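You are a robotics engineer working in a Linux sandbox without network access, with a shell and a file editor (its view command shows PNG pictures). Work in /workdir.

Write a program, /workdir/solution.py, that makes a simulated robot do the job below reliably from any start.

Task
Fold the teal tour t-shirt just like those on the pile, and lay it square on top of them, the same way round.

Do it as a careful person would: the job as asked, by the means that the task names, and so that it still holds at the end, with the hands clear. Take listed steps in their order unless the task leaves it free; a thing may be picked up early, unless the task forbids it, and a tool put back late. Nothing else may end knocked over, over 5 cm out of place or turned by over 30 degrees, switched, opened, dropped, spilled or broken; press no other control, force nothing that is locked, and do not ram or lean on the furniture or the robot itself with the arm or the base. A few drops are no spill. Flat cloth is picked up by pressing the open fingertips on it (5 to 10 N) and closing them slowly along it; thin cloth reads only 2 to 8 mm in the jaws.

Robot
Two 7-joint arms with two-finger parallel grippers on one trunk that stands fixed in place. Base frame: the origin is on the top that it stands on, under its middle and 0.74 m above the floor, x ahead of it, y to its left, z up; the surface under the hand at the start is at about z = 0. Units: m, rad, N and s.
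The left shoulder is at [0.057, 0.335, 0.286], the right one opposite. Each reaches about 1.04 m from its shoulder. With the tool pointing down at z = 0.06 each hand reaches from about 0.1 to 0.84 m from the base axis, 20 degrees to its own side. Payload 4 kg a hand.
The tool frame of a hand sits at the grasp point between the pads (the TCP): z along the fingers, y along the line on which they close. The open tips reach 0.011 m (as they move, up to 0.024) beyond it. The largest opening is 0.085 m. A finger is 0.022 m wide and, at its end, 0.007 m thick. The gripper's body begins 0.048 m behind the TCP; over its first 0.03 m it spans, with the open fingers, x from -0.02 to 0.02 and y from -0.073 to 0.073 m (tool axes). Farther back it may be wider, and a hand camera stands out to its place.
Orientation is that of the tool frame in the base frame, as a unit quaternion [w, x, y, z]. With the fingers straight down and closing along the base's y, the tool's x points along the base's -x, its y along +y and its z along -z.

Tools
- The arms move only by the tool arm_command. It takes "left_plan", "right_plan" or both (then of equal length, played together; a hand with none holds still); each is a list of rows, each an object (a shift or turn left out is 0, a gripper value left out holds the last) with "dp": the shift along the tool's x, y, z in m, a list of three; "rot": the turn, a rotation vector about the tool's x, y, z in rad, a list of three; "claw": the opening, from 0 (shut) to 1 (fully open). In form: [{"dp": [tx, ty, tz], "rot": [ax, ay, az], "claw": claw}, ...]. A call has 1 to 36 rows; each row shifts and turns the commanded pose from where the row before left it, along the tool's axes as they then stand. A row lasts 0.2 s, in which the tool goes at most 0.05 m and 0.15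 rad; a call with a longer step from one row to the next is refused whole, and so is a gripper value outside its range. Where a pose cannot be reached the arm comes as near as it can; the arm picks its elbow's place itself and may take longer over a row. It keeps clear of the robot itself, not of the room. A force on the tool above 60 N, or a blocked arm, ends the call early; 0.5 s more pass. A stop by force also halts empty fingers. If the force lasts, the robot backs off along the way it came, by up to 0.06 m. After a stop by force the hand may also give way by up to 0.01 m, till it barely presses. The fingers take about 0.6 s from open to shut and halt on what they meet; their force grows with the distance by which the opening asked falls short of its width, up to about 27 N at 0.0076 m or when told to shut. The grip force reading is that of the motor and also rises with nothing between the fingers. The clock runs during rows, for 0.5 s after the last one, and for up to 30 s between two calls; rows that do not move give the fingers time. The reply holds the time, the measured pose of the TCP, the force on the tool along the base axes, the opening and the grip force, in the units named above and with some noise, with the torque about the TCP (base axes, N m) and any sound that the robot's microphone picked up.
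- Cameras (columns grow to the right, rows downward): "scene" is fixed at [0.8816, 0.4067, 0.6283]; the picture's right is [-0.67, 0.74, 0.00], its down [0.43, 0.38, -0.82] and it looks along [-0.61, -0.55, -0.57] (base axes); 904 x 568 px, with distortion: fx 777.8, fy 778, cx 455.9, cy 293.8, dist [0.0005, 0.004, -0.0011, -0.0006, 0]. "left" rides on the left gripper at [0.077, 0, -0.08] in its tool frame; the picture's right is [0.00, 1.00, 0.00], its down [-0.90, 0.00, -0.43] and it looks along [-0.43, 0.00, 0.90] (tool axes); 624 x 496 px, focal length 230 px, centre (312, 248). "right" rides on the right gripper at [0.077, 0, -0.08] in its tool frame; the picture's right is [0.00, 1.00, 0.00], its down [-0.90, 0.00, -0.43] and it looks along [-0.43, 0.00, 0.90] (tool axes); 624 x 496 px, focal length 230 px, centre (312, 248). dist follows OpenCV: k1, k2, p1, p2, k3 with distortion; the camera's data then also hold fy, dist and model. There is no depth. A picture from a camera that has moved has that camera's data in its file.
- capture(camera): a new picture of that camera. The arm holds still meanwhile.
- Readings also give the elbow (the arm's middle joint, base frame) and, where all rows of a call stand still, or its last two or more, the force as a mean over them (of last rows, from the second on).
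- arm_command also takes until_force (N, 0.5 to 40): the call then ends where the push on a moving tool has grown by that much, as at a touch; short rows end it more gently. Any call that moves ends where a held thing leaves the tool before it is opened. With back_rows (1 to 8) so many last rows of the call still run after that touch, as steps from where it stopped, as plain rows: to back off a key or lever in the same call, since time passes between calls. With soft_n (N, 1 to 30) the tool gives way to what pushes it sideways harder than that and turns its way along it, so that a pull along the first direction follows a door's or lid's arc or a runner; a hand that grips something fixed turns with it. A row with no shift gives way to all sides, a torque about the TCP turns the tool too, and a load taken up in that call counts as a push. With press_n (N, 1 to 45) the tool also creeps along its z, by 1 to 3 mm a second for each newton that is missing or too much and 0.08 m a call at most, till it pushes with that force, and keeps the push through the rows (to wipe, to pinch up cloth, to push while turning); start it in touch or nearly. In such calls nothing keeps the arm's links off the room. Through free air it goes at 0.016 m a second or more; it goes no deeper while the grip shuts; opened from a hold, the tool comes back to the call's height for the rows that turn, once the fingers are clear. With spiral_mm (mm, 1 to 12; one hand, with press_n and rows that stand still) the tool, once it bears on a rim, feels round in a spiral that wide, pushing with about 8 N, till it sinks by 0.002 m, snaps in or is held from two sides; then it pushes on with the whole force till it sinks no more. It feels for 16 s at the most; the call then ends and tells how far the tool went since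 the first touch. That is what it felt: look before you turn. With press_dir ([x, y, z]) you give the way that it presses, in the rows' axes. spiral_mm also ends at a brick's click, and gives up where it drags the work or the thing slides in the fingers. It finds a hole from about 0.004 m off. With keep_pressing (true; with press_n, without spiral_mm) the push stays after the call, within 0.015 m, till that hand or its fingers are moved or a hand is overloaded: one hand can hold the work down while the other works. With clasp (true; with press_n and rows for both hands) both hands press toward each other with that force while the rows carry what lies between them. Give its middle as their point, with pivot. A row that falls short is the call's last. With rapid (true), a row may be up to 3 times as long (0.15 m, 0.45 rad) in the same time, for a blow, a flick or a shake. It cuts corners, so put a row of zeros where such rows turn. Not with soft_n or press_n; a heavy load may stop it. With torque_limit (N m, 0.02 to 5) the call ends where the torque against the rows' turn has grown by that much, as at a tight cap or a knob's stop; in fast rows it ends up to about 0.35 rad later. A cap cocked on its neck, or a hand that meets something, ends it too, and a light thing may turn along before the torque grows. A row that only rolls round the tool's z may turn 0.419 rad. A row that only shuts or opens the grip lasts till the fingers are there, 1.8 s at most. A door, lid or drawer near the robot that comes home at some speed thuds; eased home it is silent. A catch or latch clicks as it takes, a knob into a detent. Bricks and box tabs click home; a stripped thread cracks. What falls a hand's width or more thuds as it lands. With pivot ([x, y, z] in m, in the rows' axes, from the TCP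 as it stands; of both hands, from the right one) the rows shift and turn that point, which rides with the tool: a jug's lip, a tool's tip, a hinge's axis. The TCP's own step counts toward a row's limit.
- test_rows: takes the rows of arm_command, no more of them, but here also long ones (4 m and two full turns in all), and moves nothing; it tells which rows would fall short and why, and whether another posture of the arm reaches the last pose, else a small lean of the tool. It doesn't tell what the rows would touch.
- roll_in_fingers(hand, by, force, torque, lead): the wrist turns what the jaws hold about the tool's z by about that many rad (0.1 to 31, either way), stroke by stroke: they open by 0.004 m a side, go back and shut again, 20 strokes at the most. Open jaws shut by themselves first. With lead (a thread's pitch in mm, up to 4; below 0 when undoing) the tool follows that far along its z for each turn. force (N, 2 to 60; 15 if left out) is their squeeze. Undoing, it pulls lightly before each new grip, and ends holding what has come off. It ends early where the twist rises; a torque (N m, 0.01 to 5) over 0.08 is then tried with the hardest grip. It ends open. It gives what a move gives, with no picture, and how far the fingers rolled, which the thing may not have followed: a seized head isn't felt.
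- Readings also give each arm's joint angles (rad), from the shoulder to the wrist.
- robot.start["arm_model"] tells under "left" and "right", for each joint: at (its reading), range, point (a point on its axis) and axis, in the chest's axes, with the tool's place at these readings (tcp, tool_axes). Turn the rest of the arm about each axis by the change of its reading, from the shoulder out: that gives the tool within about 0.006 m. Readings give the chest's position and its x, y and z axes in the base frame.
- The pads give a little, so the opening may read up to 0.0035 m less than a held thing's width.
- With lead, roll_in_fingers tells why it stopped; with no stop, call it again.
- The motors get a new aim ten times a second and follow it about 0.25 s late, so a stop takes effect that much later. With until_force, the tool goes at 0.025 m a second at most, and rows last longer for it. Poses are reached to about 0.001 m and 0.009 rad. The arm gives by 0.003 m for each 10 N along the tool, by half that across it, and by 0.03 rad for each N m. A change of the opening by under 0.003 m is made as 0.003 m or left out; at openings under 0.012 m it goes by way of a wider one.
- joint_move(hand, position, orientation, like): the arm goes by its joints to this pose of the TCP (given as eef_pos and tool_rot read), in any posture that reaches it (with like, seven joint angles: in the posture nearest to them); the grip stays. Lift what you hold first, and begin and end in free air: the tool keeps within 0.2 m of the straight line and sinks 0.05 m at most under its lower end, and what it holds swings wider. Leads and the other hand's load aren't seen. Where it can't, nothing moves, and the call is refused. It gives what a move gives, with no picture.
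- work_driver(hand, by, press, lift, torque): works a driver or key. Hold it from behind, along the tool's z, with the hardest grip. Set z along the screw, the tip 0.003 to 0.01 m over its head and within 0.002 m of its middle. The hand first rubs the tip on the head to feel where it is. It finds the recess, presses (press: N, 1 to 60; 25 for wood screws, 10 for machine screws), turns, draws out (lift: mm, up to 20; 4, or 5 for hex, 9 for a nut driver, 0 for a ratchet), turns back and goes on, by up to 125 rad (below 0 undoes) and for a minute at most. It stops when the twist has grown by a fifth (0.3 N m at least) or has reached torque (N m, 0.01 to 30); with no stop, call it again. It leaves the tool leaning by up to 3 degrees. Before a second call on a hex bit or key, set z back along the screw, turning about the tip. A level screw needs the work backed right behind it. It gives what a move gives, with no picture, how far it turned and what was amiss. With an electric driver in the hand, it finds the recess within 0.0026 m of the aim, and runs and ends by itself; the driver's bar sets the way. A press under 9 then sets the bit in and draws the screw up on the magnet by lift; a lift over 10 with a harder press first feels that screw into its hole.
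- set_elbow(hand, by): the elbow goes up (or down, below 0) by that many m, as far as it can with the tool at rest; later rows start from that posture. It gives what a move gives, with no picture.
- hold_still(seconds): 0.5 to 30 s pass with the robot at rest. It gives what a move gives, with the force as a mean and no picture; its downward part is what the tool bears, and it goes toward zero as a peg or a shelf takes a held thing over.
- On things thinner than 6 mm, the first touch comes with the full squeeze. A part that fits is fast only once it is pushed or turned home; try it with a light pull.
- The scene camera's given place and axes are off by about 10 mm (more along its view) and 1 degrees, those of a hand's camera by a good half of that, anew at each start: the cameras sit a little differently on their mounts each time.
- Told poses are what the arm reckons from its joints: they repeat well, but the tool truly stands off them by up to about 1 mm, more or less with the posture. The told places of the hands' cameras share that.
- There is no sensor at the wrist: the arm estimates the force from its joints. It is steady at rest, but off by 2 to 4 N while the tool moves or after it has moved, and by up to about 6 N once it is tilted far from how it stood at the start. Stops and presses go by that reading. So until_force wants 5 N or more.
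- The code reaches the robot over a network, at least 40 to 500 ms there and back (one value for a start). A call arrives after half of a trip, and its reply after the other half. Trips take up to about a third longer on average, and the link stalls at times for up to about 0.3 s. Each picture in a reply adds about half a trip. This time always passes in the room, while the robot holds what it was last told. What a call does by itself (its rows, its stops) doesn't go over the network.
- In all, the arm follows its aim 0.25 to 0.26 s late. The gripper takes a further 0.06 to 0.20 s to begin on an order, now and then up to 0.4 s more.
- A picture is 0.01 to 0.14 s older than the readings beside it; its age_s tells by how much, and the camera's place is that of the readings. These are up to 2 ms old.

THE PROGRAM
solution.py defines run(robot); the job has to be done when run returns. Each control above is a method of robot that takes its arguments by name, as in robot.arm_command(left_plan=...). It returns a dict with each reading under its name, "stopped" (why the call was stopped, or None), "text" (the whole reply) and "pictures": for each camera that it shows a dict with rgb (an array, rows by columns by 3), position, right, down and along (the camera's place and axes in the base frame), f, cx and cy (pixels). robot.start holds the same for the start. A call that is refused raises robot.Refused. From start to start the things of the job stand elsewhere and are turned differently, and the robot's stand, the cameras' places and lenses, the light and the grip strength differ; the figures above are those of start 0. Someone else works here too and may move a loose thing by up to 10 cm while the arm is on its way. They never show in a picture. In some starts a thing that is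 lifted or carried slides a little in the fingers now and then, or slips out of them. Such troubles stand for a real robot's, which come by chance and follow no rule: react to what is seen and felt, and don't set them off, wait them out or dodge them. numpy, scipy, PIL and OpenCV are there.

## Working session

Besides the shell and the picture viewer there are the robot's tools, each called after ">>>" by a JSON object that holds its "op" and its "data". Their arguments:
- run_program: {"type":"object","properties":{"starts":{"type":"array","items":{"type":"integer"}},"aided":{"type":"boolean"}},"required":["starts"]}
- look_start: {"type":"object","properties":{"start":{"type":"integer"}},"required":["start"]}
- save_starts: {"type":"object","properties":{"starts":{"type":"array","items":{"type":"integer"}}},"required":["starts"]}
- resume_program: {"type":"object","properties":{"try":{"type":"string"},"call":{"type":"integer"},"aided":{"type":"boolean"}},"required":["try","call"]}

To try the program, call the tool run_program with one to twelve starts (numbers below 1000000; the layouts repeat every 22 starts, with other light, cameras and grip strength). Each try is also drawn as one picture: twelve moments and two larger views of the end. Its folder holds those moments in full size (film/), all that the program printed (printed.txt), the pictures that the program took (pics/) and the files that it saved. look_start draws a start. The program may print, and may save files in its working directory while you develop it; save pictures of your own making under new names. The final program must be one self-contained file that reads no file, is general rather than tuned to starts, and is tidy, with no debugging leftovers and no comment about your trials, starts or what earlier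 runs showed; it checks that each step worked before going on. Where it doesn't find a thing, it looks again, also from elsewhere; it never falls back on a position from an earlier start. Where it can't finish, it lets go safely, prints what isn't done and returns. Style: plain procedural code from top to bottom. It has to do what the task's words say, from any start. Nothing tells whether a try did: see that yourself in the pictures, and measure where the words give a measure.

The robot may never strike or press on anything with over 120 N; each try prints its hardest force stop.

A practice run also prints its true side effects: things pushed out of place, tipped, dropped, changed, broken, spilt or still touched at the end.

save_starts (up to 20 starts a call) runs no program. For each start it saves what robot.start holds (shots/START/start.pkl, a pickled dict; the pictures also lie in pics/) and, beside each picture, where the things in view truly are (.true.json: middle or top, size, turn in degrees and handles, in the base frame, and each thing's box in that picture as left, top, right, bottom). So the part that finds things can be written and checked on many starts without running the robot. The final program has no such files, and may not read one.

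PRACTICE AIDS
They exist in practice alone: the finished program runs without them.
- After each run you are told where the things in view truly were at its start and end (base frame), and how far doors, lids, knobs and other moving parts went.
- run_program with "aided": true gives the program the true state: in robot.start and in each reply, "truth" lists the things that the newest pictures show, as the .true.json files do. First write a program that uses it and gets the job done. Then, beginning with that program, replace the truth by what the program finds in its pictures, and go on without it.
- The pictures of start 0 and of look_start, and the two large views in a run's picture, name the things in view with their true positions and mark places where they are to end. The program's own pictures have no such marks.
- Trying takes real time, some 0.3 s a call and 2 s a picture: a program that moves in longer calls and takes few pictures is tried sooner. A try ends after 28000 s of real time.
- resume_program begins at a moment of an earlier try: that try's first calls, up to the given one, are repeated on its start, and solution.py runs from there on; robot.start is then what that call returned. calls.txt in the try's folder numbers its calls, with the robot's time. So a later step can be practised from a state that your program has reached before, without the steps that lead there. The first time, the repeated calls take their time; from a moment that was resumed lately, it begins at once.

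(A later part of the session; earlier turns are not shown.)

```bash
cd /workdir; cat > dev/col.py <<'E'
import numpy as np,cv2,glob,time
from scipy import ndimage as ndi
from scipy.optimize import least_squares
RES=0.0025
def unit(v): return np.asarray(v,float)/max(np.linalg.norm(v),1e-9)
def perp(v): return np.array([-v[1],v[0]])
NECK_U=np.linspace(-0.07,0.07,15); NECK=np.c_[NECK_U,0.021*(1-(abs(NECK_U)/0.077)**2.6)]
RUN=np.arange(0.008,0.14,0.012)
def find_collar(mask):
    sd=(ndi.distance_transform_edt(~mask)-ndi.distance_transform_edt(mask)); sd=ndi.gaussian_filter(sd-0.5*np.sign(sd),0.8)*RES
    at=lambda P: ndi.map_coordinates(sd,np.moveaxis(P/RES,-1,0),order=1,mode='nearest')
    c=max(cv2.findContours(mask.astype(np.uint8),cv2.RETR_EXTERNAL,cv2.CHAIN_APPROX_NONE)[0],key=len)[:,0,::-1]*RES
    def misfit(x):
        x=np.atleast_2d(x); d=np.stack([np.cos(x[:,2]),np.sin(x[:,2])],-1)[:,None]; l=np.stack([-d[...,1],d[...,0]],-1); o=x[:,None,:2]
        parts=[o+NECK[:,:1]*x[:,5,None,None]*l+NECK[:,1:]*d]
        for s,a in ((1,x[:,3]),(-1,x[:,4])):
            a=a[:,None,None]; parts.append(o+s*(0.077*x[:,5,None,None]+RUN[:,None]*np.cos(a))*l+RUN[:,None]*np.sin(a)*d)
        e=at(np.concatenate(parts,1)); inside=at(o+np.array([-0.05,0,0.05])[:,None]*l+0.07*d)
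        return np.c_[e*np.r_[np.full(15,1.5),np.tile(np.linspace(1,0.5,len(RUN)),2)],np.maximum(inside+0.03,0),0.02*(x[:,3:5]-0.47),0.08*(x[:,5]-1)]
    i=np.arange(len(c)); X=[]
    for k in range(46,74,4):
        a,b=c,c[(i+k)%len(c)]; ok=abs(np.linalg.norm(a-b,axis=1)-0.155)<0.012; t=np.arctan2(*(b-a).T[::-1])
        for s in (1,-1): X.append(np.c_[(a+b)/2,t+s*np.pi/2,np.tile([0.47,0.47,1],(len(c),1))][ok])
    X=np.vstack(X); s=(np.minimum(abs(misfit(X)),0.012)**2).sum(1); out=[]
    for _ in range(4):
        x=X[s.argmin()]; s[np.linalg.norm(X[:,:2]-x[:2],axis=1)<0.03]=9
        r=least_squares(lambda x:misfit(x)[0],x,loss='soft_l1',f_scale=0.004,x_scale=[.01,.01,.1,.1,.1,.1],max_nfev=25); out.append((np.sqrt(np.mean(r.fun**2)),r.x))
    return min(out,key=lambda t:t[0])
if __name__=='__main__':
  t=[]
  for f in sorted(glob.glob('runs/007_*/top*.png')):
    if 'heap' in f: continue
    im=cv2.imread(f); g=cv2.GaussianBlur(im,(0,0),0.7).astype(float); m=(g[...,1]>g[...,2]*1.03)&(g[...,1]>35); red=(im[...,2]==255)&(im[...,1]==0); m|=cv2.dilate(red.astype(np.uint8),np.ones((3,3))).astype(bool)&(cv2.morphologyEx(m.astype(np.uint8),cv2.MORPH_CLOSE,np.ones((7,7)))>0)
    m[:,400:]=0; m=ndi.binary_fill_holes(ndi.binary_opening(m)); lab,n=ndi.label(m); m=lab==1+np.bincount(lab.ravel())[1:].argmax()
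    t0=time.time(); e,x=find_collar(m); d=np.array([np.cos(x[2]),np.sin(x[2])])
    for s in (1,-1): cv2.circle(im,tuple(int(v) for v in ((x[:2]+s*0.077*perp(d))/RES)[::-1]),4,(0,255,255),1)
    cv2.putText(im,'%.1f'%(e*1000),(3,30),0,1,(0,255,255),2); t.append((e,cv2.resize(im,None,fx=0.55,fy=0.55,interpolation=cv2.INTER_AREA)))
  print(time.time()-t0)
  t=[q[1] for q in sorted(t,key=lambda q:q[0])]; t+=[t[0]*0]*(-len(t)%8); cv2.imwrite('pics/s.png',np.vstack([np.hstack(t[i:i+8]) for i in range(0,len(t),8)]))
E
python dev/col.py
```

```text
0.0722801685333252
```

View /workdir/pics/s.png

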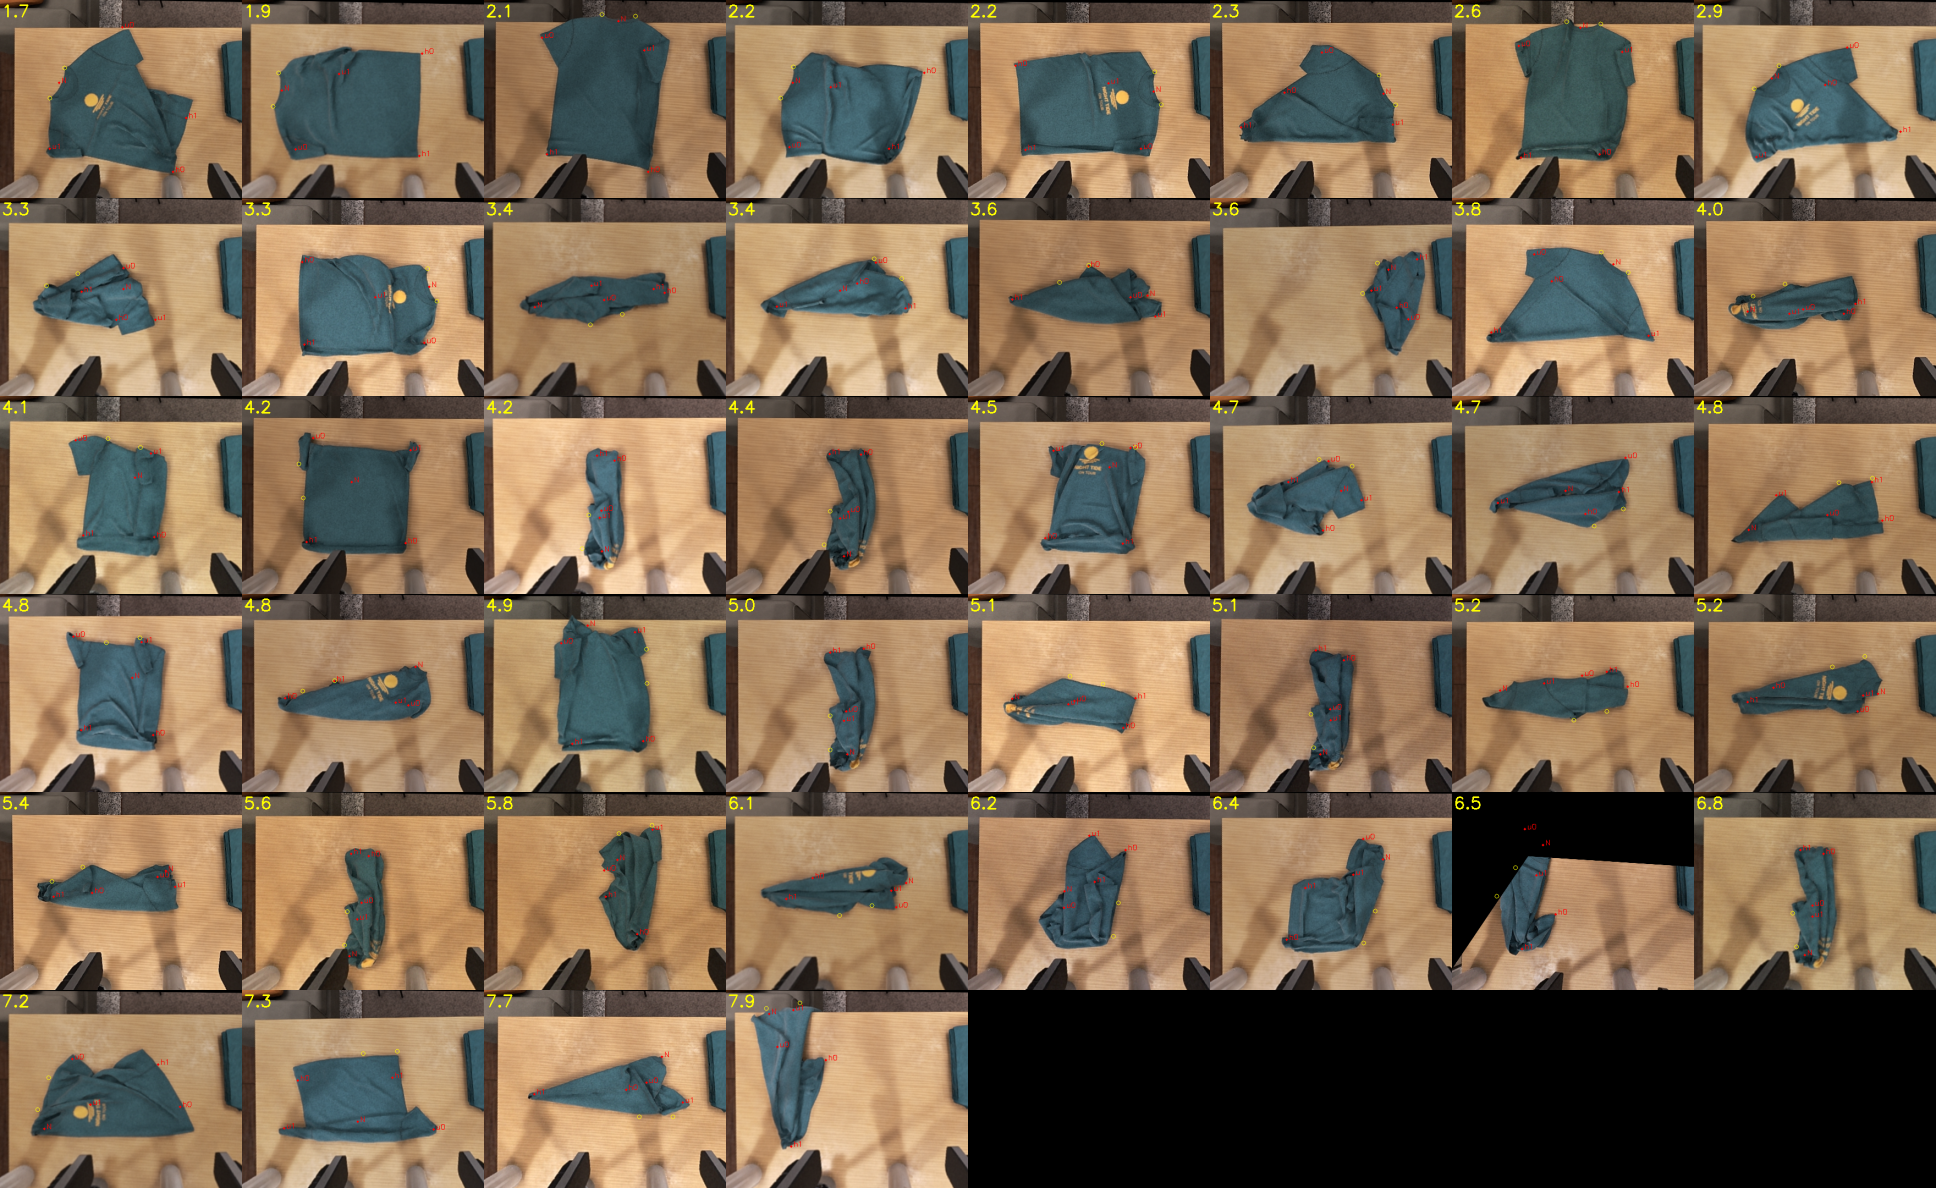

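```bash
cd /workdir; ls; ls dev runs; cat dev/lib2.py
```

```text
dev
pics
runs
shots
solution.py
start0
dev:
cal.pkl
cal.py
col.py
e1.py
e2.py
e3.py
e4.py
fit.py
kin.py
lib0.py
lib1.py
lib2.py
mockrun.py
ortho.py
sheet.py
tab.py
tab2.py
tops.py
v1.py
world.pkl

runs:
002_start1
004_start3
005_start0
005_start11
005_start14
005_start15
005_start19
005_start2
005_start20
005_start21
005_start3
005_start4
005_start5
005_start6
007_start109
007_start131
007_start153
007_start175
007_start197
007_start21
007_start219
007_start241
007_start263
007_start43
007_start65
007_start87
008_start21
009_start43
010_start22
010_start23
010_start24
010_start25
010_start26
010_start27
010_start28
010_start29
010_start30
010_start31
010_start32
011_start33
011_start34
011_start35
011_start36
011_start37
011_start38
011_start39
011_start40
011_start41
011_start42
011_start43
import time, pickle
import numpy as np, cv2
from scipy.spatial.transform import Rotation as Rot
HANDS=("left","right")
SH={'left':np.array([0.06,0.33,0.286]),'right':np.array([0.06,-0.33,0.286])}
SIDE={'left':1,'right':-1}
OTHER={'left':'right','right':'left'}
S={}
def log(*a):
    with open('log.txt','a') as f: print(*a,file=f)
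def rv(v): return Rot.from_rotvec(v).as_matrix()
def unit(v): v=np.array(v,float); return v/max(np.linalg.norm(v),1e-9)
def azim(h,p): return np.arctan2(p[1]-SH[h][1],p[0]-SH[h][0])
def aim(h,p,yaw,pitch=None):
    a=azim(h,p); r=np.hypot(p[0]-SH[h][0],p[1]-SH[h][1])
    if pitch is None:
        t=np.linspace(-0.6,1.7,116); wr=r-0.31*np.sin(t); wz=p[2]+0.31*np.cos(t)-0.286; d=np.hypot(wr,wz)
        e=np.arccos(np.clip((0.3143**2+d*d-0.4208**2)/(2*0.3143*d),-1,1))
        q6=np.arctan2(wz,wr)-e+np.pi/2-t
        c=0.02*abs(t)+np.maximum(d-0.69,0)+np.maximum(0.29-d,0)+np.maximum(0.14-wr,0)*0.5+0.2*np.maximum(q6-1.9,0)
        pitch=t[c.argmin()]
    return rv(pitch*np.array([np.sin(a),-np.cos(a),0]))@rv([0,0,yaw])@np.diag([1.0,-1.0,-1.0])
def pose(h):
    r=S['r']; q=r[h+'_tool_rot']
    return np.array(r[h+'_eef_pos'],float), Rot.from_quat([q[1],q[2],q[3],q[0]]).as_matrix()
def begin(robot):
    S.update(robot=robot,r=robot.start,n=0,t0=time.time(),T=None,yaw={'left':0,'right':0}); note(robot.start,'start')
def note(r,tag=''):
    if 'left_eef_pos' in r: S['r']=r
    t=[x for x in r.get('truth',[]) if 'teal' in x['name']]
    if t: S['T']=t[0]
    for x in r.get('truth',[]):
        if 'folded' in x['name'] and x['centre'][2]>0.04: S['pile']=x
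    if 'left_eef_pos' in r:
        S['n']+=1
        log(tag,'wall %.0f'%(time.time()-S['t0']),'t',r.get('time'),r.get('stopped') or '',*['| %s %s F%s g%.4f'%(h[0],np.round(r[h+'_eef_pos'],3).tolist(),np.round(r[h+'_contact_force']).astype(int).tolist(),r[h+'_finger_gap']) for h in HANDS])
        log('     Q',*[np.round(r[h+'_joint angles'],2).tolist() for h in HANDS])
        if t: log('     T',t[0]['own_corners'],t[0]['neck'],t[0]['lies_open'],t[0]['top_z'])
    return r
def path(*legs,tag='go',rapid=False,**kw):
    """leg: dict(left=(p,yaw,claw,pitch), right=..., n=rows, ease=bool)"""
    hs=[h for h in HANDS if any(h in l for l in legs)]
    cur={h:pose(h) for h in hs}; plans={h:[] for h in hs}; f=3 if rapid else 1
    for l in legs:
        g={}
        for h in hs:
            v=tuple(l.get(h,()))+(None,)*4
            p=cur[h][0] if v[0] is None else np.array(v[0],float)
            if v[1] is not None and np.ndim(v[1])==0: S['yaw'][h]=v[1]
            R=v[1] if np.ndim(v[1])==2 else cur[h][1] if v[0] is None and v[1] is None else aim(h,p,S['yaw'][h],v[3])
            g[h]=(p,R,v[2])
        w={h:Rot.from_matrix(cur[h][1].T@g[h][1]).as_rotvec() for h in hs}
        e=1.3 if l.get('ease') else 1
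        k=max([l.get('n',1)]+[int(np.ceil(e*max(np.linalg.norm(g[h][0]-cur[h][0])/l.get('v',0.049*f),np.linalg.norm(w[h])/(0.147*f)))) for h in hs])
        for h in hs:
            p,R=cur[h]
            for i in range(1,k+1):
                u=i/k
                if l.get('ease'): u=0.5*u+0.25*(1-np.cos(np.pi*u))
                q,Q=cur[h][0]+(g[h][0]-cur[h][0])*u,cur[h][1]@rv(w[h]*u)
                row={'dp':[float(v) for v in R.T@(q-p)],'rot':[float(v) for v in Rot.from_matrix(R.T@Q).as_rotvec()]}
                if g[h][2] is not None: row['claw']=float(g[h][2])
                plans[h].append(row); p,R=q,Q
            cur[h]=(p,R)
    for i in range(0,len(plans[hs[0]]),36):
        r=note(S['robot'].arm_command(**{h+'_plan':plans[h][i:i+36] for h in hs},**({'rapid':True} if rapid else {}),**kw),tag+'/%d'%len(plans[hs[0]][i:i+36]))
    err=max(np.linalg.norm(pose(h)[0]-cur[h][0]) for h in hs)
    if err>0.006 and 'until_force' not in kw and 'press_n' not in kw: log('     ERR %.3f'%err,r['text'][:200] if r['stopped'] else '')
    return r
def snap(c):
    r=S['robot'].capture(camera=c); note(r); return r['pictures'][c]
def project(p,P):
    d=P-np.asarray(p['position']); z=np.maximum(d@np.asarray(p['along']),1e-3)
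    return np.stack([p['cx']+p['f']*(d@np.asarray(p['right']))/z,p['cy']+p['f']*(d@np.asarray(p['down']))/z],-1)
RES=0.0025
GX,GY=np.meshgrid(np.arange(1.05,-0.05,-RES),np.arange(0.6,-1.0,-RES),indexing='ij')
def ortho(p,z=0.005):
    uv=np.clip(project(p,np.stack([GX,GY,GX*0+z],-1)),-9,2000).astype(np.float32)
    return cv2.remap(p['rgb'],uv[...,0],uv[...,1],cv2.INTER_LINEAR)
def teal(im):
    f=cv2.GaussianBlur(im,(0,0),1).astype(float); return (f[...,1]+f[...,2])/2>f[...,0]*1.15+4
def look(name):
    path({h:([0.42,-0.08+SIDE[h]*0.2,0.55],0,1,0.2) for h in HANDS},rapid=True,tag='look')
    ims=[ortho(snap(h)) for h in HANDS]
    m=teal(ims[0])|teal(ims[1]); m&=(GY>-0.545)&(GX<0.8)&(GY<0.4)&(GX>0.1)
    m=cv2.morphologyEx(m.astype(np.uint8),cv2.MORPH_OPEN,np.ones((3,3)))
    n,lab,st,_=cv2.connectedComponentsWithStats(m); m=lab==1+st[1:,4].argmax()
    S['pts']=np.stack([GX[m],GY[m]],-1)
    v=ims[1].copy()
    for nme,P in zip(['h0','h1','u0','u1','N'],S['T']['own_corners']+[S['T']['neck']]):
        q=(int((0.6-P[1])/RES),int((1.05-P[0])/RES)); cv2.circle(v,q,2,(255,0,0),-1); cv2.putText(v,nme,(q[0]+4,q[1]),0,0.45,(255,0,0),1)
    S['k']=S.get('k',0)+1
    cv2.imwrite('top%02d_%s.png'%(S['k'],name),v[60:420,60:500,::-1])
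def turn_in():
    path({h:(pose(h)[0]+[0,0,0.05],-SIDE[h]*np.sign(S['r'][h+'_joint angles'][6])*np.pi/2,None,0) for h in HANDS},{h:([0.42,-0.08+SIDE[h]*0.2,0.55],0,1,0.2) for h in HANDS},rapid=True,tag='turn')
def ext(g): return 0.024-(0.057-np.sqrt(0.057**2-(g/2-0.0063)**2))
def corner(i): return np.array(S['T']['own_corners'][i] if i<4 else S['T']['neck'])
def near_yaw(h,p,a):
    a0=azim(h,p); return a0+(a-a0+np.pi/2)%np.pi-np.pi/2
def pinch(spots,w=0.045,z0=0.0,mode=None,park={}):
    """spots: hand -> (xy, direction of tool x mod pi)"""
    mode=S['mode'] if mode is None else mode; R={}; P={}
    for h,(p,a) in spots.items():
        p=np.array([p[0],p[1],0.02]); a=near_yaw(h,p,a); Q=aim(h,p,a)
        if Q[2,2]>-0.997: a0=azim(h,p); a=a0+np.clip(a-a0,-0.2,0.2); Q=aim(h,p,a)
        S['yaw'][h]=a; R[h]=Q; P[h]=np.array([p[0],p[1],z0+abs(Q[2,1])*w/2+abs(Q[2,0])*0.008])
    at=lambda h,g,dz: P[h]-R[h][:,2]*ext(g)+[0,0,dz]
    path({**{h:(at(h,w,0.13),R[h],w/0.085) for h in spots},**park},{h:(at(h,w,0.03),R[h]) for h in spots},{**{h:(at(h,w,0.012),R[h]) for h in spots},'n':1},rapid=True,tag='over')
    if mode==0:
        path({h:(at(h,w,0.003),R[h]) for h in spots},{'n':2},*[{h:(at(h,w,0.003-0.0002*i),R[h],w*(1-i/4)/0.085) for h in spots} for i in (1,2,3,4)],{h:(at(h,w,0.002),R[h]) for h in spots},press_n=7,tag='pinch0')
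    else:
        path({**{h:(at(h,w,0.0),R[h]) for h in spots},'n':2},*[{h:(at(h,w*(1-i/4),0.0003*i),R[h],w*(1-i/4)/0.085) for h in spots} for i in (1,2,3,4)],tag='pinch1')
def tip_spot(t,c=None,inset=0.022):
    t=np.array(t[:2]); pts=S['pts']; nb=pts[np.linalg.norm(pts-t,axis=1)<0.06]
    d=unit((nb.mean(0) if c is None and len(nb)>5 else np.array(S['T']['centre'][:2]))-t)
    return t+inset*d,np.arctan2(d[1],d[0])
def extreme(d): return S['pts'][(S['pts']@unit(d)).argmax()]
def let_go(hs):
    path({h:(pose(h)[0]+[0,0,0.001],pose(h)[1],0.55) for h in hs},{**{h:(pose(h)[0]+[0,0,0.003],pose(h)[1]) for h in hs},'n':2},{**{h:(pose(h)[0]+[0,0,0.1],pose(h)[1]) for h in hs},'n':2},rapid=True,tag='open')
def lay1(h,a,b,H=0.8,L=0.68):
    p=pose(h)[0]; a=np.array(a); b=np.array(b); d=unit(b-a)
    path({h:([p[0],p[1],0.35],),'v':0.1},{h:([*(a-0.03*d),H],),'v':0.08,'ease':True},{'n':3},{h:([*(a+0.03*d),L-0.04],),'v':0.06},{h:([*(a+b)/2,0.3],),'v':0.08},{h:([*b,0.045],),'v':0.08},rapid=True,tag='lay1')
    let_go([h])
def lay2(w0,H=0.75,L=0.6,y=-0.07,x0=0.8,x1=0.22):
    p={h:pose(h)[0] for h in HANDS}; d=unit((p['left']-p['right'])[:2]); turn=np.pi/2-np.arctan2(d[1],d[0])
    c=(p['left']+p['right'])/2; w=np.linalg.norm(p['left']-p['right']); w1=(w+w0)/2 if w<w0 else w0
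    path({**{h:([c[0]+SIDE[h]*d[0]*w1/2,c[1]+SIDE[h]*d[1]*w1/2,0.3],S['yaw'][h]+turn/2) for h in HANDS},'v':0.1},{**{h:([0.6,y+SIDE[h]*w0/2,H],S['yaw'][h]+turn) for h in HANDS},'v':0.1},rapid=True,tag='lift2')
    path({**{h:([0.6,y+SIDE[h]*(w0/2+0.1),H],pose(h)[1]) for h in HANDS},'v':0.02},until_force=6,tag='stretch')
    w=np.linalg.norm(pose('left')[0]-pose('right')[0])-0.012; log('     WIDTH %.3f'%w); snap('left'); snap('scene')
    at=lambda x,z,n: {**{h:([x,y+SIDE[h]*w/2,z],) for h in HANDS},'n':n}
    path(at(x0,L+0.02,3),at(x0,L-0.1,1),at((x0+x1)/2,0.22,5),at(x1,0.035,5),rapid=True,tag='lay2')
    let_go(HANDS)
def pair(a,b,w=0.045):
    """a,b: functions giving spots"""
    if a()[0][1]<b()[0][1]: a,b=b,a
    if np.linalg.norm(a()[0]-b()[0])>0.26: pinch({'left':a(),'right':b()},w); return
    pinch({'left':a()},w,park={'right':([0.42,-0.42,0.4],)}); p=pose('left')[0]; q=b()[0]
    path({'left':([p[0]-0.03,q[1]+0.26,0.08],)},tag='aside'); 
    pinch({'right':b()},w)
```

```bash
cd /workdir; cat dev/e3.py; echo ------; cat dev/e4.py
```

```text
KEYS=[0.6924,0.0092,0.9463,0.9639,1.2625,0.9462,1.1002,0.9063,1.0212,1.2683,1.1127,0.8299]
ALONGX=((0.70,-0.1),(0.18,-0.1)); ALONGY=((0.48,-0.42),(0.42,0.24))
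PARK={'left':([0.4,0.55,0.45],)}
def first(i,line):
    if i==5: pinch({'right':(np.array(S['T']['centre'][:2]),0)},0.07,z0=0.085,mode=1,park=PARK)
    else: pinch({'right':tip_spot(corner(i),1,0.015)},0.05,park=PARK)
    lay1('right',*line,L=0.45 if i==5 else 0.62); look('first')
def single(spot,line,name):
    pinch({'right':spot},park=PARK); lay1('right',*line); look(name)
def both(i,j,w0,name,**kw):
    pair(lambda:tip_spot(corner(i)),lambda:tip_spot(corner(j))); lay2(w0,**kw); look(name)
def diagonal():
    a,b=extreme([0,1]),extreme([0,-1])
    pair(lambda:tip_spot(a),lambda:tip_spot(b)); lay2(np.linalg.norm(a-b)-0.05,L=0.42,H=0.6,x0=0.7,x1=0.28); look('diag')
def side():
    u=max((2,3),key=lambda i:corner(i)[0]); both({2:1,3:0}[u],u,0.46,'side',L=0.55,H=0.7)
def run(robot):
    begin(robot); v=int(np.argmin(abs(np.array(KEYS)-robot.start['pictures']['scene']['position'][0]))); S['mode']=v%2; log('variant',v)
    turn_in(); look('heap')
    try:
        if v<2: first(4,ALONGX); both(0,1,0.36,'hem'); both(0,1,0.38,'hem')
        elif v<8:
            first([5,2,4][v//2-1],ALONGY); single(tip_spot(extreme([0,-1])),ALONGY,'far'); diagonal(); side()
        elif v<10: first(4,ALONGX); single(tip_spot(corner(v-8)),ALONGY,'h'); both(0,1,0.36,'hem'); both(0,1,0.38,'hem')
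        elif v==10:
            first(4,ALONGX); a,b=extreme([1,1]),extreme([1,-1]); pair(lambda:tip_spot(a),lambda:tip_spot(b)); lay2(0.25); look('two'); both(0,1,0.36,'hem')
        else: first(4,ALONGX); both(2,3,0.5,'sleeves',L=0.5); both(0,1,0.38,'hem')
    except Exception as e:
        import traceback; log(traceback.format_exc()); print(repr(e))
    print('variant',v)
------
def shoot(name):
    for h in HANDS:
        p=snap(h); q,R=pose(h); S.setdefault('views',[]).append(dict(name=name,hand=h,pic=p,pos=q,R=R))
def run(robot):
    begin(robot)
    S['views']=[dict(name='start',hand=h,pic=robot.start['pictures'][h],pos=pose(h)[0],R=pose(h)[1]) for h in HANDS]
    turn={h:-SIDE[h]*np.sign(S['r'][h+'_joint angles'][6]) for h in HANDS}
    path({h:([0.42,-0.05+SIDE[h]*0.2,0.42],turn[h]*np.pi/2,1,0) for h in HANDS},rapid=True); shoot('side')
    path({h:([0.42,-0.05+SIDE[h]*0.2,0.55],0,1,0.2) for h in HANDS},rapid=True); shoot('look')
    path({h:([0.42,-0.05+SIDE[h]*0.2,0.55],0,0,0.2) for h in HANDS},{'n':2},rapid=True); shoot('shut')
    path({'left':([0.4,0.42,0.6],0.3,0,0.45),'right':([0.6,-0.45,0.6],-0.3,0,0.55)},rapid=True); shoot('out')
    path({h:([0.5,-0.1+SIDE[h]*0.16,0.32],-turn[h]*1.0,0,0.2) for h in HANDS},rapid=True); shoot('low')
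    path({h:([0.3,SIDE[h]*0.22,0.62],0,0,0.45) for h in HANDS},rapid=True); shoot('high')
    path({h:([0.25,SIDE[h]*0.68,0.55],SIDE[h]*1.0,0,0.1) for h in HANDS},rapid=True); shoot('wide')
    pickle.dump(dict(views=S['views'],scene=snap('scene'),truth=robot.start.get('truth')),open('views.pkl','wb'))
```

```bash
cd /workdir; cat dev/cal.py; echo ------; cat dev/tab.py; echo ------; cat dev/tab2.py; echo -----; cat dev/col.py; echo ----; cat dev/kin.py
```

```text
import numpy as np, cv2, pickle, glob, time, itertools
from scipy.spatial.transform import Rotation as Rot
from scipy.optimize import least_squares
def rv(v): return Rot.from_rotvec(v).as_matrix()
def cam(p,m):
    C=np.stack([p['right'],p['down'],p['along']],1); return p['position']+C@m[:3],C@rv(m[3:])
def features(p):
    g=cv2.createCLAHE(3,(6,6)).apply(cv2.cvtColor(p['rgb'],cv2.COLOR_RGB2GRAY))
    m=np.full(g.shape,255,np.uint8); m[int(p['cy'])+40:]=0
    k,d=cv2.SIFT_create(1500,contrastThreshold=0.02,enable_precise_upscale=True).detectAndCompute(g,m)
    uv=np.array([q.pt for q in k]); return np.c_[(uv-[p['cx']-OFF,p['cy']-OFF])/p['f'],np.ones(len(uv))],d
OFF=0.5
def calibrate(views):
    F=[features(p) for h,p in views]; pairs=[]
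    for i,j in itertools.combinations(range(len(views)),2):
        if np.linalg.norm(views[i][1]['position']-views[j][1]['position'])<0.05: continue
        m=[(a.queryIdx,a.trainIdx) for a,b in cv2.BFMatcher().knnMatch(F[i][1],F[j][1],2) if a.distance<0.75*b.distance]
        if len(m)>3: m=np.array(m); pairs.append([i,j,F[i][0][m[:,0]],F[j][0][m[:,1]]])
    def errs(x):
        c=[cam(p,x[:6] if h=='left' else x[6:]) for h,p in views]; out=[]
        for i,j,a,b in pairs:
            t=c[j][0]-c[i][0]; A=a@c[i][1].T; B=b@c[j][1].T; na=np.cross(t,A); nb=np.cross(B,t)
            out.append(230*(na*B).sum(1)/np.sqrt(((na@c[j][1])[:,:2]**2).sum(1)+((nb@c[i][1])[:,:2]**2).sum(1)))
        return out
    x=np.zeros(12); sig=np.tile([0.005]*3+[0.01]*3,2)
    for gate,sc in((14,3),(4,1),(1.5,0.4)):
        for q,e in zip(pairs,errs(x)): k=abs(e)<gate; q[2],q[3]=q[2][k],q[3][k]
        x=least_squares(lambda x:np.concatenate(errs(x)+[0.5*x/sig]),x,x_scale=sig,loss='cauchy',f_scale=sc).x
    e=np.concatenate(errs(x)); return {'left':x[:6],'right':x[6:]},len(e),e.std()
def sun(p,m,z=0.059):
    f=p['rgb'].astype(float); y=(f[...,0]>f[...,2]*1.9)&(f[...,0]>110)&(f[...,1]>0.6*f[...,0])
    return y
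if __name__=='__main__':
    import sys
    res={}
    for d in sorted(glob.glob('runs/01[01]_*'),key=lambda d:int(d.split('start')[1])):
        D=pickle.load(open(d+'/views.pkl','rb')); t=time.time(); k=int(d.split('start')[1])
        A,n,s=calibrate([(v['hand'],v['pic']) for v in D['views']]); t=time.time()-t
        B,n2,s2=calibrate([(v['hand'],v['pic']) for v in D['views'] if v['name'] in('start','side','look','high','low')])
        f=lambda m:(m*1000).round().astype(int).tolist()
        print(k,'%.1fs'%t,n,'%.2f'%s,f(A['left']),f(A['right']),n2,'diff',f(B['left']-A['left']),f(B['right']-A['right'])); res[k]=(A,B)
    pickle.dump(res,open('dev/cal.pkl','wb'))
------
import sys; sys.path.insert(0,'dev')
from cal import *
RES=0.005
GX,GY=np.meshgrid(np.arange(1.25,-0.95,-RES),np.arange(1.1,-1.3,-RES),indexing='ij')
def ortho(p,m,z=0,GX=GX,GY=GY):
    o,C=cam(p,m); d=(np.stack([GX,GY,GX*0+z],-1)-o)@C; w=np.maximum(d[...,2],1e-3)
    u=np.clip(p['cx']-OFF+p['f']*d[...,0]/w,-9,2000).astype(np.float32); v=np.clip(p['cy']-OFF+p['f']*d[...,1]/w,-9,2000).astype(np.float32)
    return cv2.remap(p['rgb'],u,v,cv2.INTER_LINEAR),u,v
if __name__=='__main__':
  cal=pickle.load(open('dev/cal.pkl','rb')); t=[]
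  for k in (22,25,36,37):
    D=pickle.load(open(glob.glob('runs/01[01]_start%d'%k)[0]+'/views.pkl','rb'))
    for v in D['views']:
        if v['name'] in('look','high'):
            t.append(ortho(v['pic'],cal[k][0][v['hand']])[0][...,::-1])
  cv2.imwrite('pics/s.png',np.vstack([np.hstack(t[i:i+4]) for i in range(0,16,4)]))
  D=pickle.load(open('runs/010_start22/views.pkl','rb')); cv2.imwrite('pics/s2.png',np.hstack([D['views'][i]['pic']['rgb'][...,::-1] for i in (4,5)]))
------
import sys; sys.path.insert(0,'dev')
from tab import *
def teal(im):
    f=cv2.GaussianBlur(im,(0,0),0.8).astype(float); return (f[...,1]+f[...,2])/2>f[...,0]*1.15+4
def find_table(ims):
    near=(abs(GX-0.22)<0.1)&(abs(GY+0.1)<0.3); W=0
    for im in ims:
        f=cv2.GaussianBlur(im,(0,0),0.8).astype(float)+1; l=np.log(f); c=np.stack([l[...,0]-l[...,1],l[...,1]-l[...,2],l[...,1]],-1)
        ref=np.median(c[near&(f[...,0]>1.2*f[...,2])&(f[...,0]>70)],0); d=c-ref
        W=W+((abs(d[...,0])<0.12)&(abs(d[...,1])<0.2)&(d[...,2]>-0.45)|teal(im))
    W=cv2.GaussianBlur(W.astype(np.float32),(0,0),1); gx,gy=np.gradient(W); k=np.hypot(gx,gy)>0.05
    P=np.c_[GX[k],GY[k]]; G=np.c_[gx[k],gy[k]]; best=(0,)
    for a in np.radians(np.arange(0,90,0.5)):
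        N=np.array([[np.cos(a+i*np.pi/2),np.sin(a+i*np.pi/2)] for i in range(4)])
        v=[np.histogram(P@n,260,(0.1,1.4),weights=G@n)[0] for n in N]; s=sum(q.max() for q in v)
        if s>best[0]: best=(s,N,np.array([0.1025+0.005*q.argmax() for q in v]))
    return best[1:],W
OUT=np.array([[-0.186,0.078],[-0.152,0.143],[0.186,0.143],[0.186,-0.143],[-0.152,-0.143],[-0.186,-0.078],[-0.166,0]])
def find_pile(ims):
    m=sum(teal(im).astype(np.float32) for im in ims)/len(ims)
    y=sum(((im[...,0]>1.9*im[...,2].astype(float))&(im[...,0]>110)).astype(np.float32) for im in ims)
    return m
if __name__=='__main__':
  cal=pickle.load(open('dev/cal.pkl','rb')); t=[]; W={}
  for k in range(22,44):
    D=pickle.load(open(glob.glob('runs/01[01]_start%d'%k)[0]+'/views.pkl','rb'))
    ims=[ortho(v['pic'],cal[k][1][v['hand']])[0] for v in D['views'] if v['name'] in('look','high')]
    (N,d),w=find_table(ims); p=[x for x in D['truth'] if 'folded' in x['name'] and x['centre'][2]>0.04][0]
    print(k-22,np.degrees(np.arctan2(N[0,1],N[0,0])).round(1),d.round(3),(d[:2]+d[2:]).round(3)); W[k-22]=dict(N=N,d=d,pile=p,heap=[x for x in D['truth'] if 'teal' in x['name']][0])
  print(p)
  pickle.dump(W,open('dev/world.pkl','wb'))
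-----
import numpy as np,cv2,glob,time
from scipy import ndimage as ndi
from scipy.optimize import least_squares
RES=0.0025
def unit(v): return np.asarray(v,float)/max(np.linalg.norm(v),1e-9)
def perp(v): return np.array([-v[1],v[0]])
NECK_U=np.linspace(-0.07,0.07,15); NECK=np.c_[NECK_U,0.021*(1-(abs(NECK_U)/0.077)**2.6)]
RUN=np.arange(0.008,0.14,0.012)
def find_collar(mask):
    sd=(ndi.distance_transform_edt(~mask)-ndi.distance_transform_edt(mask)); sd=ndi.gaussian_filter(sd-0.5*np.sign(sd),0.8)*RES
    at=lambda P: ndi.map_coordinates(sd,np.moveaxis(P/RES,-1,0),order=1,mode='nearest')
    c=max(cv2.findContours(mask.astype(np.uint8),cv2.RETR_EXTERNAL,cv2.CHAIN_APPROX_NONE)[0],key=len)[:,0,::-1]*RES
    def misfit(x):
        x=np.atleast_2d(x); d=np.stack([np.cos(x[:,2]),np.sin(x[:,2])],-1)[:,None]; l=np.stack([-d[...,1],d[...,0]],-1); o=x[:,None,:2]
        parts=[o+NECK[:,:1]*x[:,5,None,None]*l+NECK[:,1:]*d]
        for s,a in ((1,x[:,3]),(-1,x[:,4])):
            a=a[:,None,None]; parts.append(o+s*(0.077*x[:,5,None,None]+RUN[:,None]*np.cos(a))*l+RUN[:,None]*np.sin(a)*d)
        e=at(np.concatenate(parts,1)); inside=at(o+np.array([-0.05,0,0.05])[:,None]*l+0.07*d)
        return np.c_[e*np.r_[np.full(15,1.5),np.tile(np.linspace(1,0.5,len(RUN)),2)],np.maximum(inside+0.03,0),0.02*(x[:,3:5]-0.47),0.08*(x[:,5]-1)]
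    i=np.arange(len(c)); X=[]
    for k in range(46,74,4):
        a,b=c,c[(i+k)%len(c)]; ok=abs(np.linalg.norm(a-b,axis=1)-0.155)<0.012; t=np.arctan2(*(b-a).T[::-1])
        for s in (1,-1): X.append(np.c_[(a+b)/2,t+s*np.pi/2,np.tile([0.47,0.47,1],(len(c),1))][ok])
    X=np.vstack(X); s=(np.minimum(abs(misfit(X)),0.012)**2).sum(1); out=[]
    for _ in range(4):
        x=X[s.argmin()]; s[np.linalg.norm(X[:,:2]-x[:2],axis=1)<0.03]=9
        r=least_squares(lambda x:misfit(x)[0],x,loss='soft_l1',f_scale=0.004,x_scale=[.01,.01,.1,.1,.1,.1],max_nfev=25); out.append((np.sqrt(np.mean(r.fun**2)),r.x))
    return min(out,key=lambda t:t[0])
if __name__=='__main__':
  t=[]
  for f in sorted(glob.glob('runs/007_*/top*.png')):
    if 'heap' in f: continue
    im=cv2.imread(f); g=cv2.GaussianBlur(im,(0,0),0.7).astype(float); m=(g[...,1]>g[...,2]*1.03)&(g[...,1]>35); red=(im[...,2]==255)&(im[...,1]==0); m|=cv2.dilate(red.astype(np.uint8),np.ones((3,3))).astype(bool)&(cv2.morphologyEx(m.astype(np.uint8),cv2.MORPH_CLOSE,np.ones((7,7)))>0)
    m[:,400:]=0; m=ndi.binary_fill_holes(ndi.binary_opening(m)); lab,n=ndi.label(m); m=lab==1+np.bincount(lab.ravel())[1:].argmax()
    t0=time.time(); e,x=find_collar(m); d=np.array([np.cos(x[2]),np.sin(x[2])])
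    for s in (1,-1): cv2.circle(im,tuple(int(v) for v in ((x[:2]+s*0.077*perp(d))/RES)[::-1]),4,(0,255,255),1)
    cv2.putText(im,'%.1f'%(e*1000),(3,30),0,1,(0,255,255),2); t.append((e,cv2.resize(im,None,fx=0.55,fy=0.55,interpolation=cv2.INTER_AREA)))
  print(time.time()-t0)
  t=[q[1] for q in sorted(t,key=lambda q:q[0])]; t+=[t[0]*0]*(-len(t)%8); cv2.imwrite('pics/s.png',np.vstack([np.hstack(t[i:i+8]) for i in range(0,len(t),8)]))
----
import numpy as np, pickle
from scipy.spatial.transform import Rotation as Rot
def skew(a): return np.array([[0,-a[2],a[1]],[a[2],0,-a[0]],[-a[1],a[0],0]])
class Arm:
    def __init__(s,m,chest):
        s.q0=np.array(m['at']); s.lim=np.array(m['range']); s.P=np.array(m['point'])+chest
        s.A=np.array(m['axis'],float); s.A/=np.linalg.norm(s.A,axis=1)[:,None]
        s.K=[skew(a) for a in s.A]; s.K2=[k@k for k in s.K]
        s.tcp=np.array(m['tcp'])+chest; s.R0=Rot.from_matrix(np.array(m['tool_axes']).T).as_matrix(); s.q=s.q0.copy()
    def fk(s,q):
        R=np.eye(3); t=np.zeros(3); P=np.zeros((7,3)); A=np.zeros((7,3))
        for i in range(7):
            P[i]=R@s.P[i]+t; A[i]=R@s.A[i]; d=q[i]-s.q0[i]
            R=R@(np.eye(3)+np.sin(d)*s.K[i]+(1-np.cos(d))*s.K2[i]); t=P[i]-R@s.P[i]
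        return R@s.tcp+t,R@s.R0,P,A
    def ik(s,p,R,q,it=12):
        q=q.copy()
        for k in range(it):
            t,Q,P,A=s.fk(q); E=R@Q.T
            w=Rot.from_matrix(E).as_rotvec(); e=np.r_[p-t,0.3*w]
            if np.abs(e).max()<2e-4 and k>0: break
            J=np.vstack([np.cross(A,t-P).T,0.3*A.T])
            m=np.minimum(q-s.lim[:,0],s.lim[:,1]-q); mid=s.lim.mean(1)
            Ji=J.T@np.linalg.inv(J@J.T+1e-4*np.eye(6)); dq=Ji@e
            W=np.where((dq*(q-mid)>0),np.clip(m/0.15,0.001,1),1); Jw=J*W
            Ji=W[:,None]*(Jw.T@np.linalg.inv(Jw@Jw.T+1e-4*np.eye(6))); dq=Ji@e
            if k==0:
                g=-0.05*np.sign(q-mid)*np.clip(0.5-m,0,1); g[2]+=-0.02*np.sin(q[2]); dq+=g-Ji@(J@g)
            q=np.clip(q+dq*min(1,0.25/(np.abs(dq).max()+1e-9)),s.lim[:,0],s.lim[:,1])
        t,Q,P,A=s.fk(q)
        return q,np.linalg.norm(p-t),Rot.from_matrix(R@Q.T).magnitude()
def segd(a,b,c,d):
    t=np.linspace(0,1,9)[:,None]; return np.linalg.norm((a+(b-a)*t)[:,None]-(c+(d-c)*t)[None],axis=2).min()
class Mock:
    class Refused(Exception): pass
    def __init__(s,i):
        import json
        s.start=pickle.load(open(f'/workdir/shots/{i}/start.pkl','rb')); s.t=0
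        s.arm={h:Arm(s.start['arm_model'][h],np.array(s.start['chest position'])) for h in ('left','right')}
        s.truth=[t for c in ('right','left','scene') for t in json.load(open(f'/workdir/shots/{i}/pics/000_{c}.true.json'))['things']]
        s.start['truth']=s.truth; s.gap={'left':.085,'right':.085}
    def reply(s):
        r={'time':round(s.t,1),'stopped':None,'text':'','pictures':{},'truth':s.truth}
        for h,a in s.arm.items():
            p,R,P,A=a.fk(a.q); q=Rot.from_matrix(R).as_quat()
            r.update({h+'_eef_pos':[round(float(v),4) for v in p],h+'_tool_rot':[q[3],q[0],q[1],q[2]],h+'_finger_gap':s.gap[h],h+'_contact_force':[0,0,0],h+'_joint angles':[round(float(v),2) for v in a.q],h+'_elbow':list(P[3])})
        return r
    def arm_command(s,left_plan=None,right_plan=None,rapid=False,**kw):
        plans={h:p for h,p in (('left',left_plan),('right',right_plan)) if p}; n=len(list(plans.values())[0]); assert n<=36
        cur={h:s.arm[h].fk(s.arm[h].q)[:2] for h in plans}; worst={h:(0,0) for h in plans}; gap=9; low=9; post=9
        for i in range(n):
            for h in plans:
                row=plans[h][i]; dp=np.array(row.get('dp',[0,0,0])); w=np.array(row.get('rot',[0,0,0])); k=3 if rapid else 1
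                assert np.linalg.norm(dp)<=0.05*k and np.linalg.norm(w)<=0.15*k,(dp,w)
                p,R=cur[h]; cur[h]=(p+R@dp,R@Rot.from_rotvec(w).as_matrix())
                a=s.arm[h]; a.q,e,f=a.ik(*cur[h],a.q); worst[h]=(max(worst[h][0],e),max(worst[h][1],f))
                if 'claw' in row: s.gap[h]=max(0.004,0.085*row['claw'])
            L=[]
            for h,a in s.arm.items():
                p,R,P,A=a.fk(a.q); L.append([P[1],P[3],P[5],p-0.08*R[:,2]]); low=min(low,P[3][2],P[5][2])
                post=min(post,*[segd(L[-1][j],L[-1][j+1],np.zeros(3),np.array([0,0,1.2])) for j in range(3)])
            gap=min(gap,*[segd(L[0][j],L[0][j+1],L[1][k],L[1][k+1]) for j in range(3) for k in range(3)])
        s.t+=0.2*n+0.8
        if max(w[0] for w in worst.values())>0.003 or max(w[1] for w in worst.values())>0.03 or gap<0.13 or low<0.07 or post<0.1: s.flag=True; print('   !!!! ',{h:np.round(w,3) for h,w in worst.items()},'gap %.2f low %.2f post %.2f'%(gap,low,post))
        return s.reply()
    def capture(s,camera):
        s.t+=0.3; return {'pictures':{camera:s.start['pictures'][camera]},'truth':s.truth}
    def hold_still(s,seconds): s.t+=seconds+0.3; return s.reply()
```

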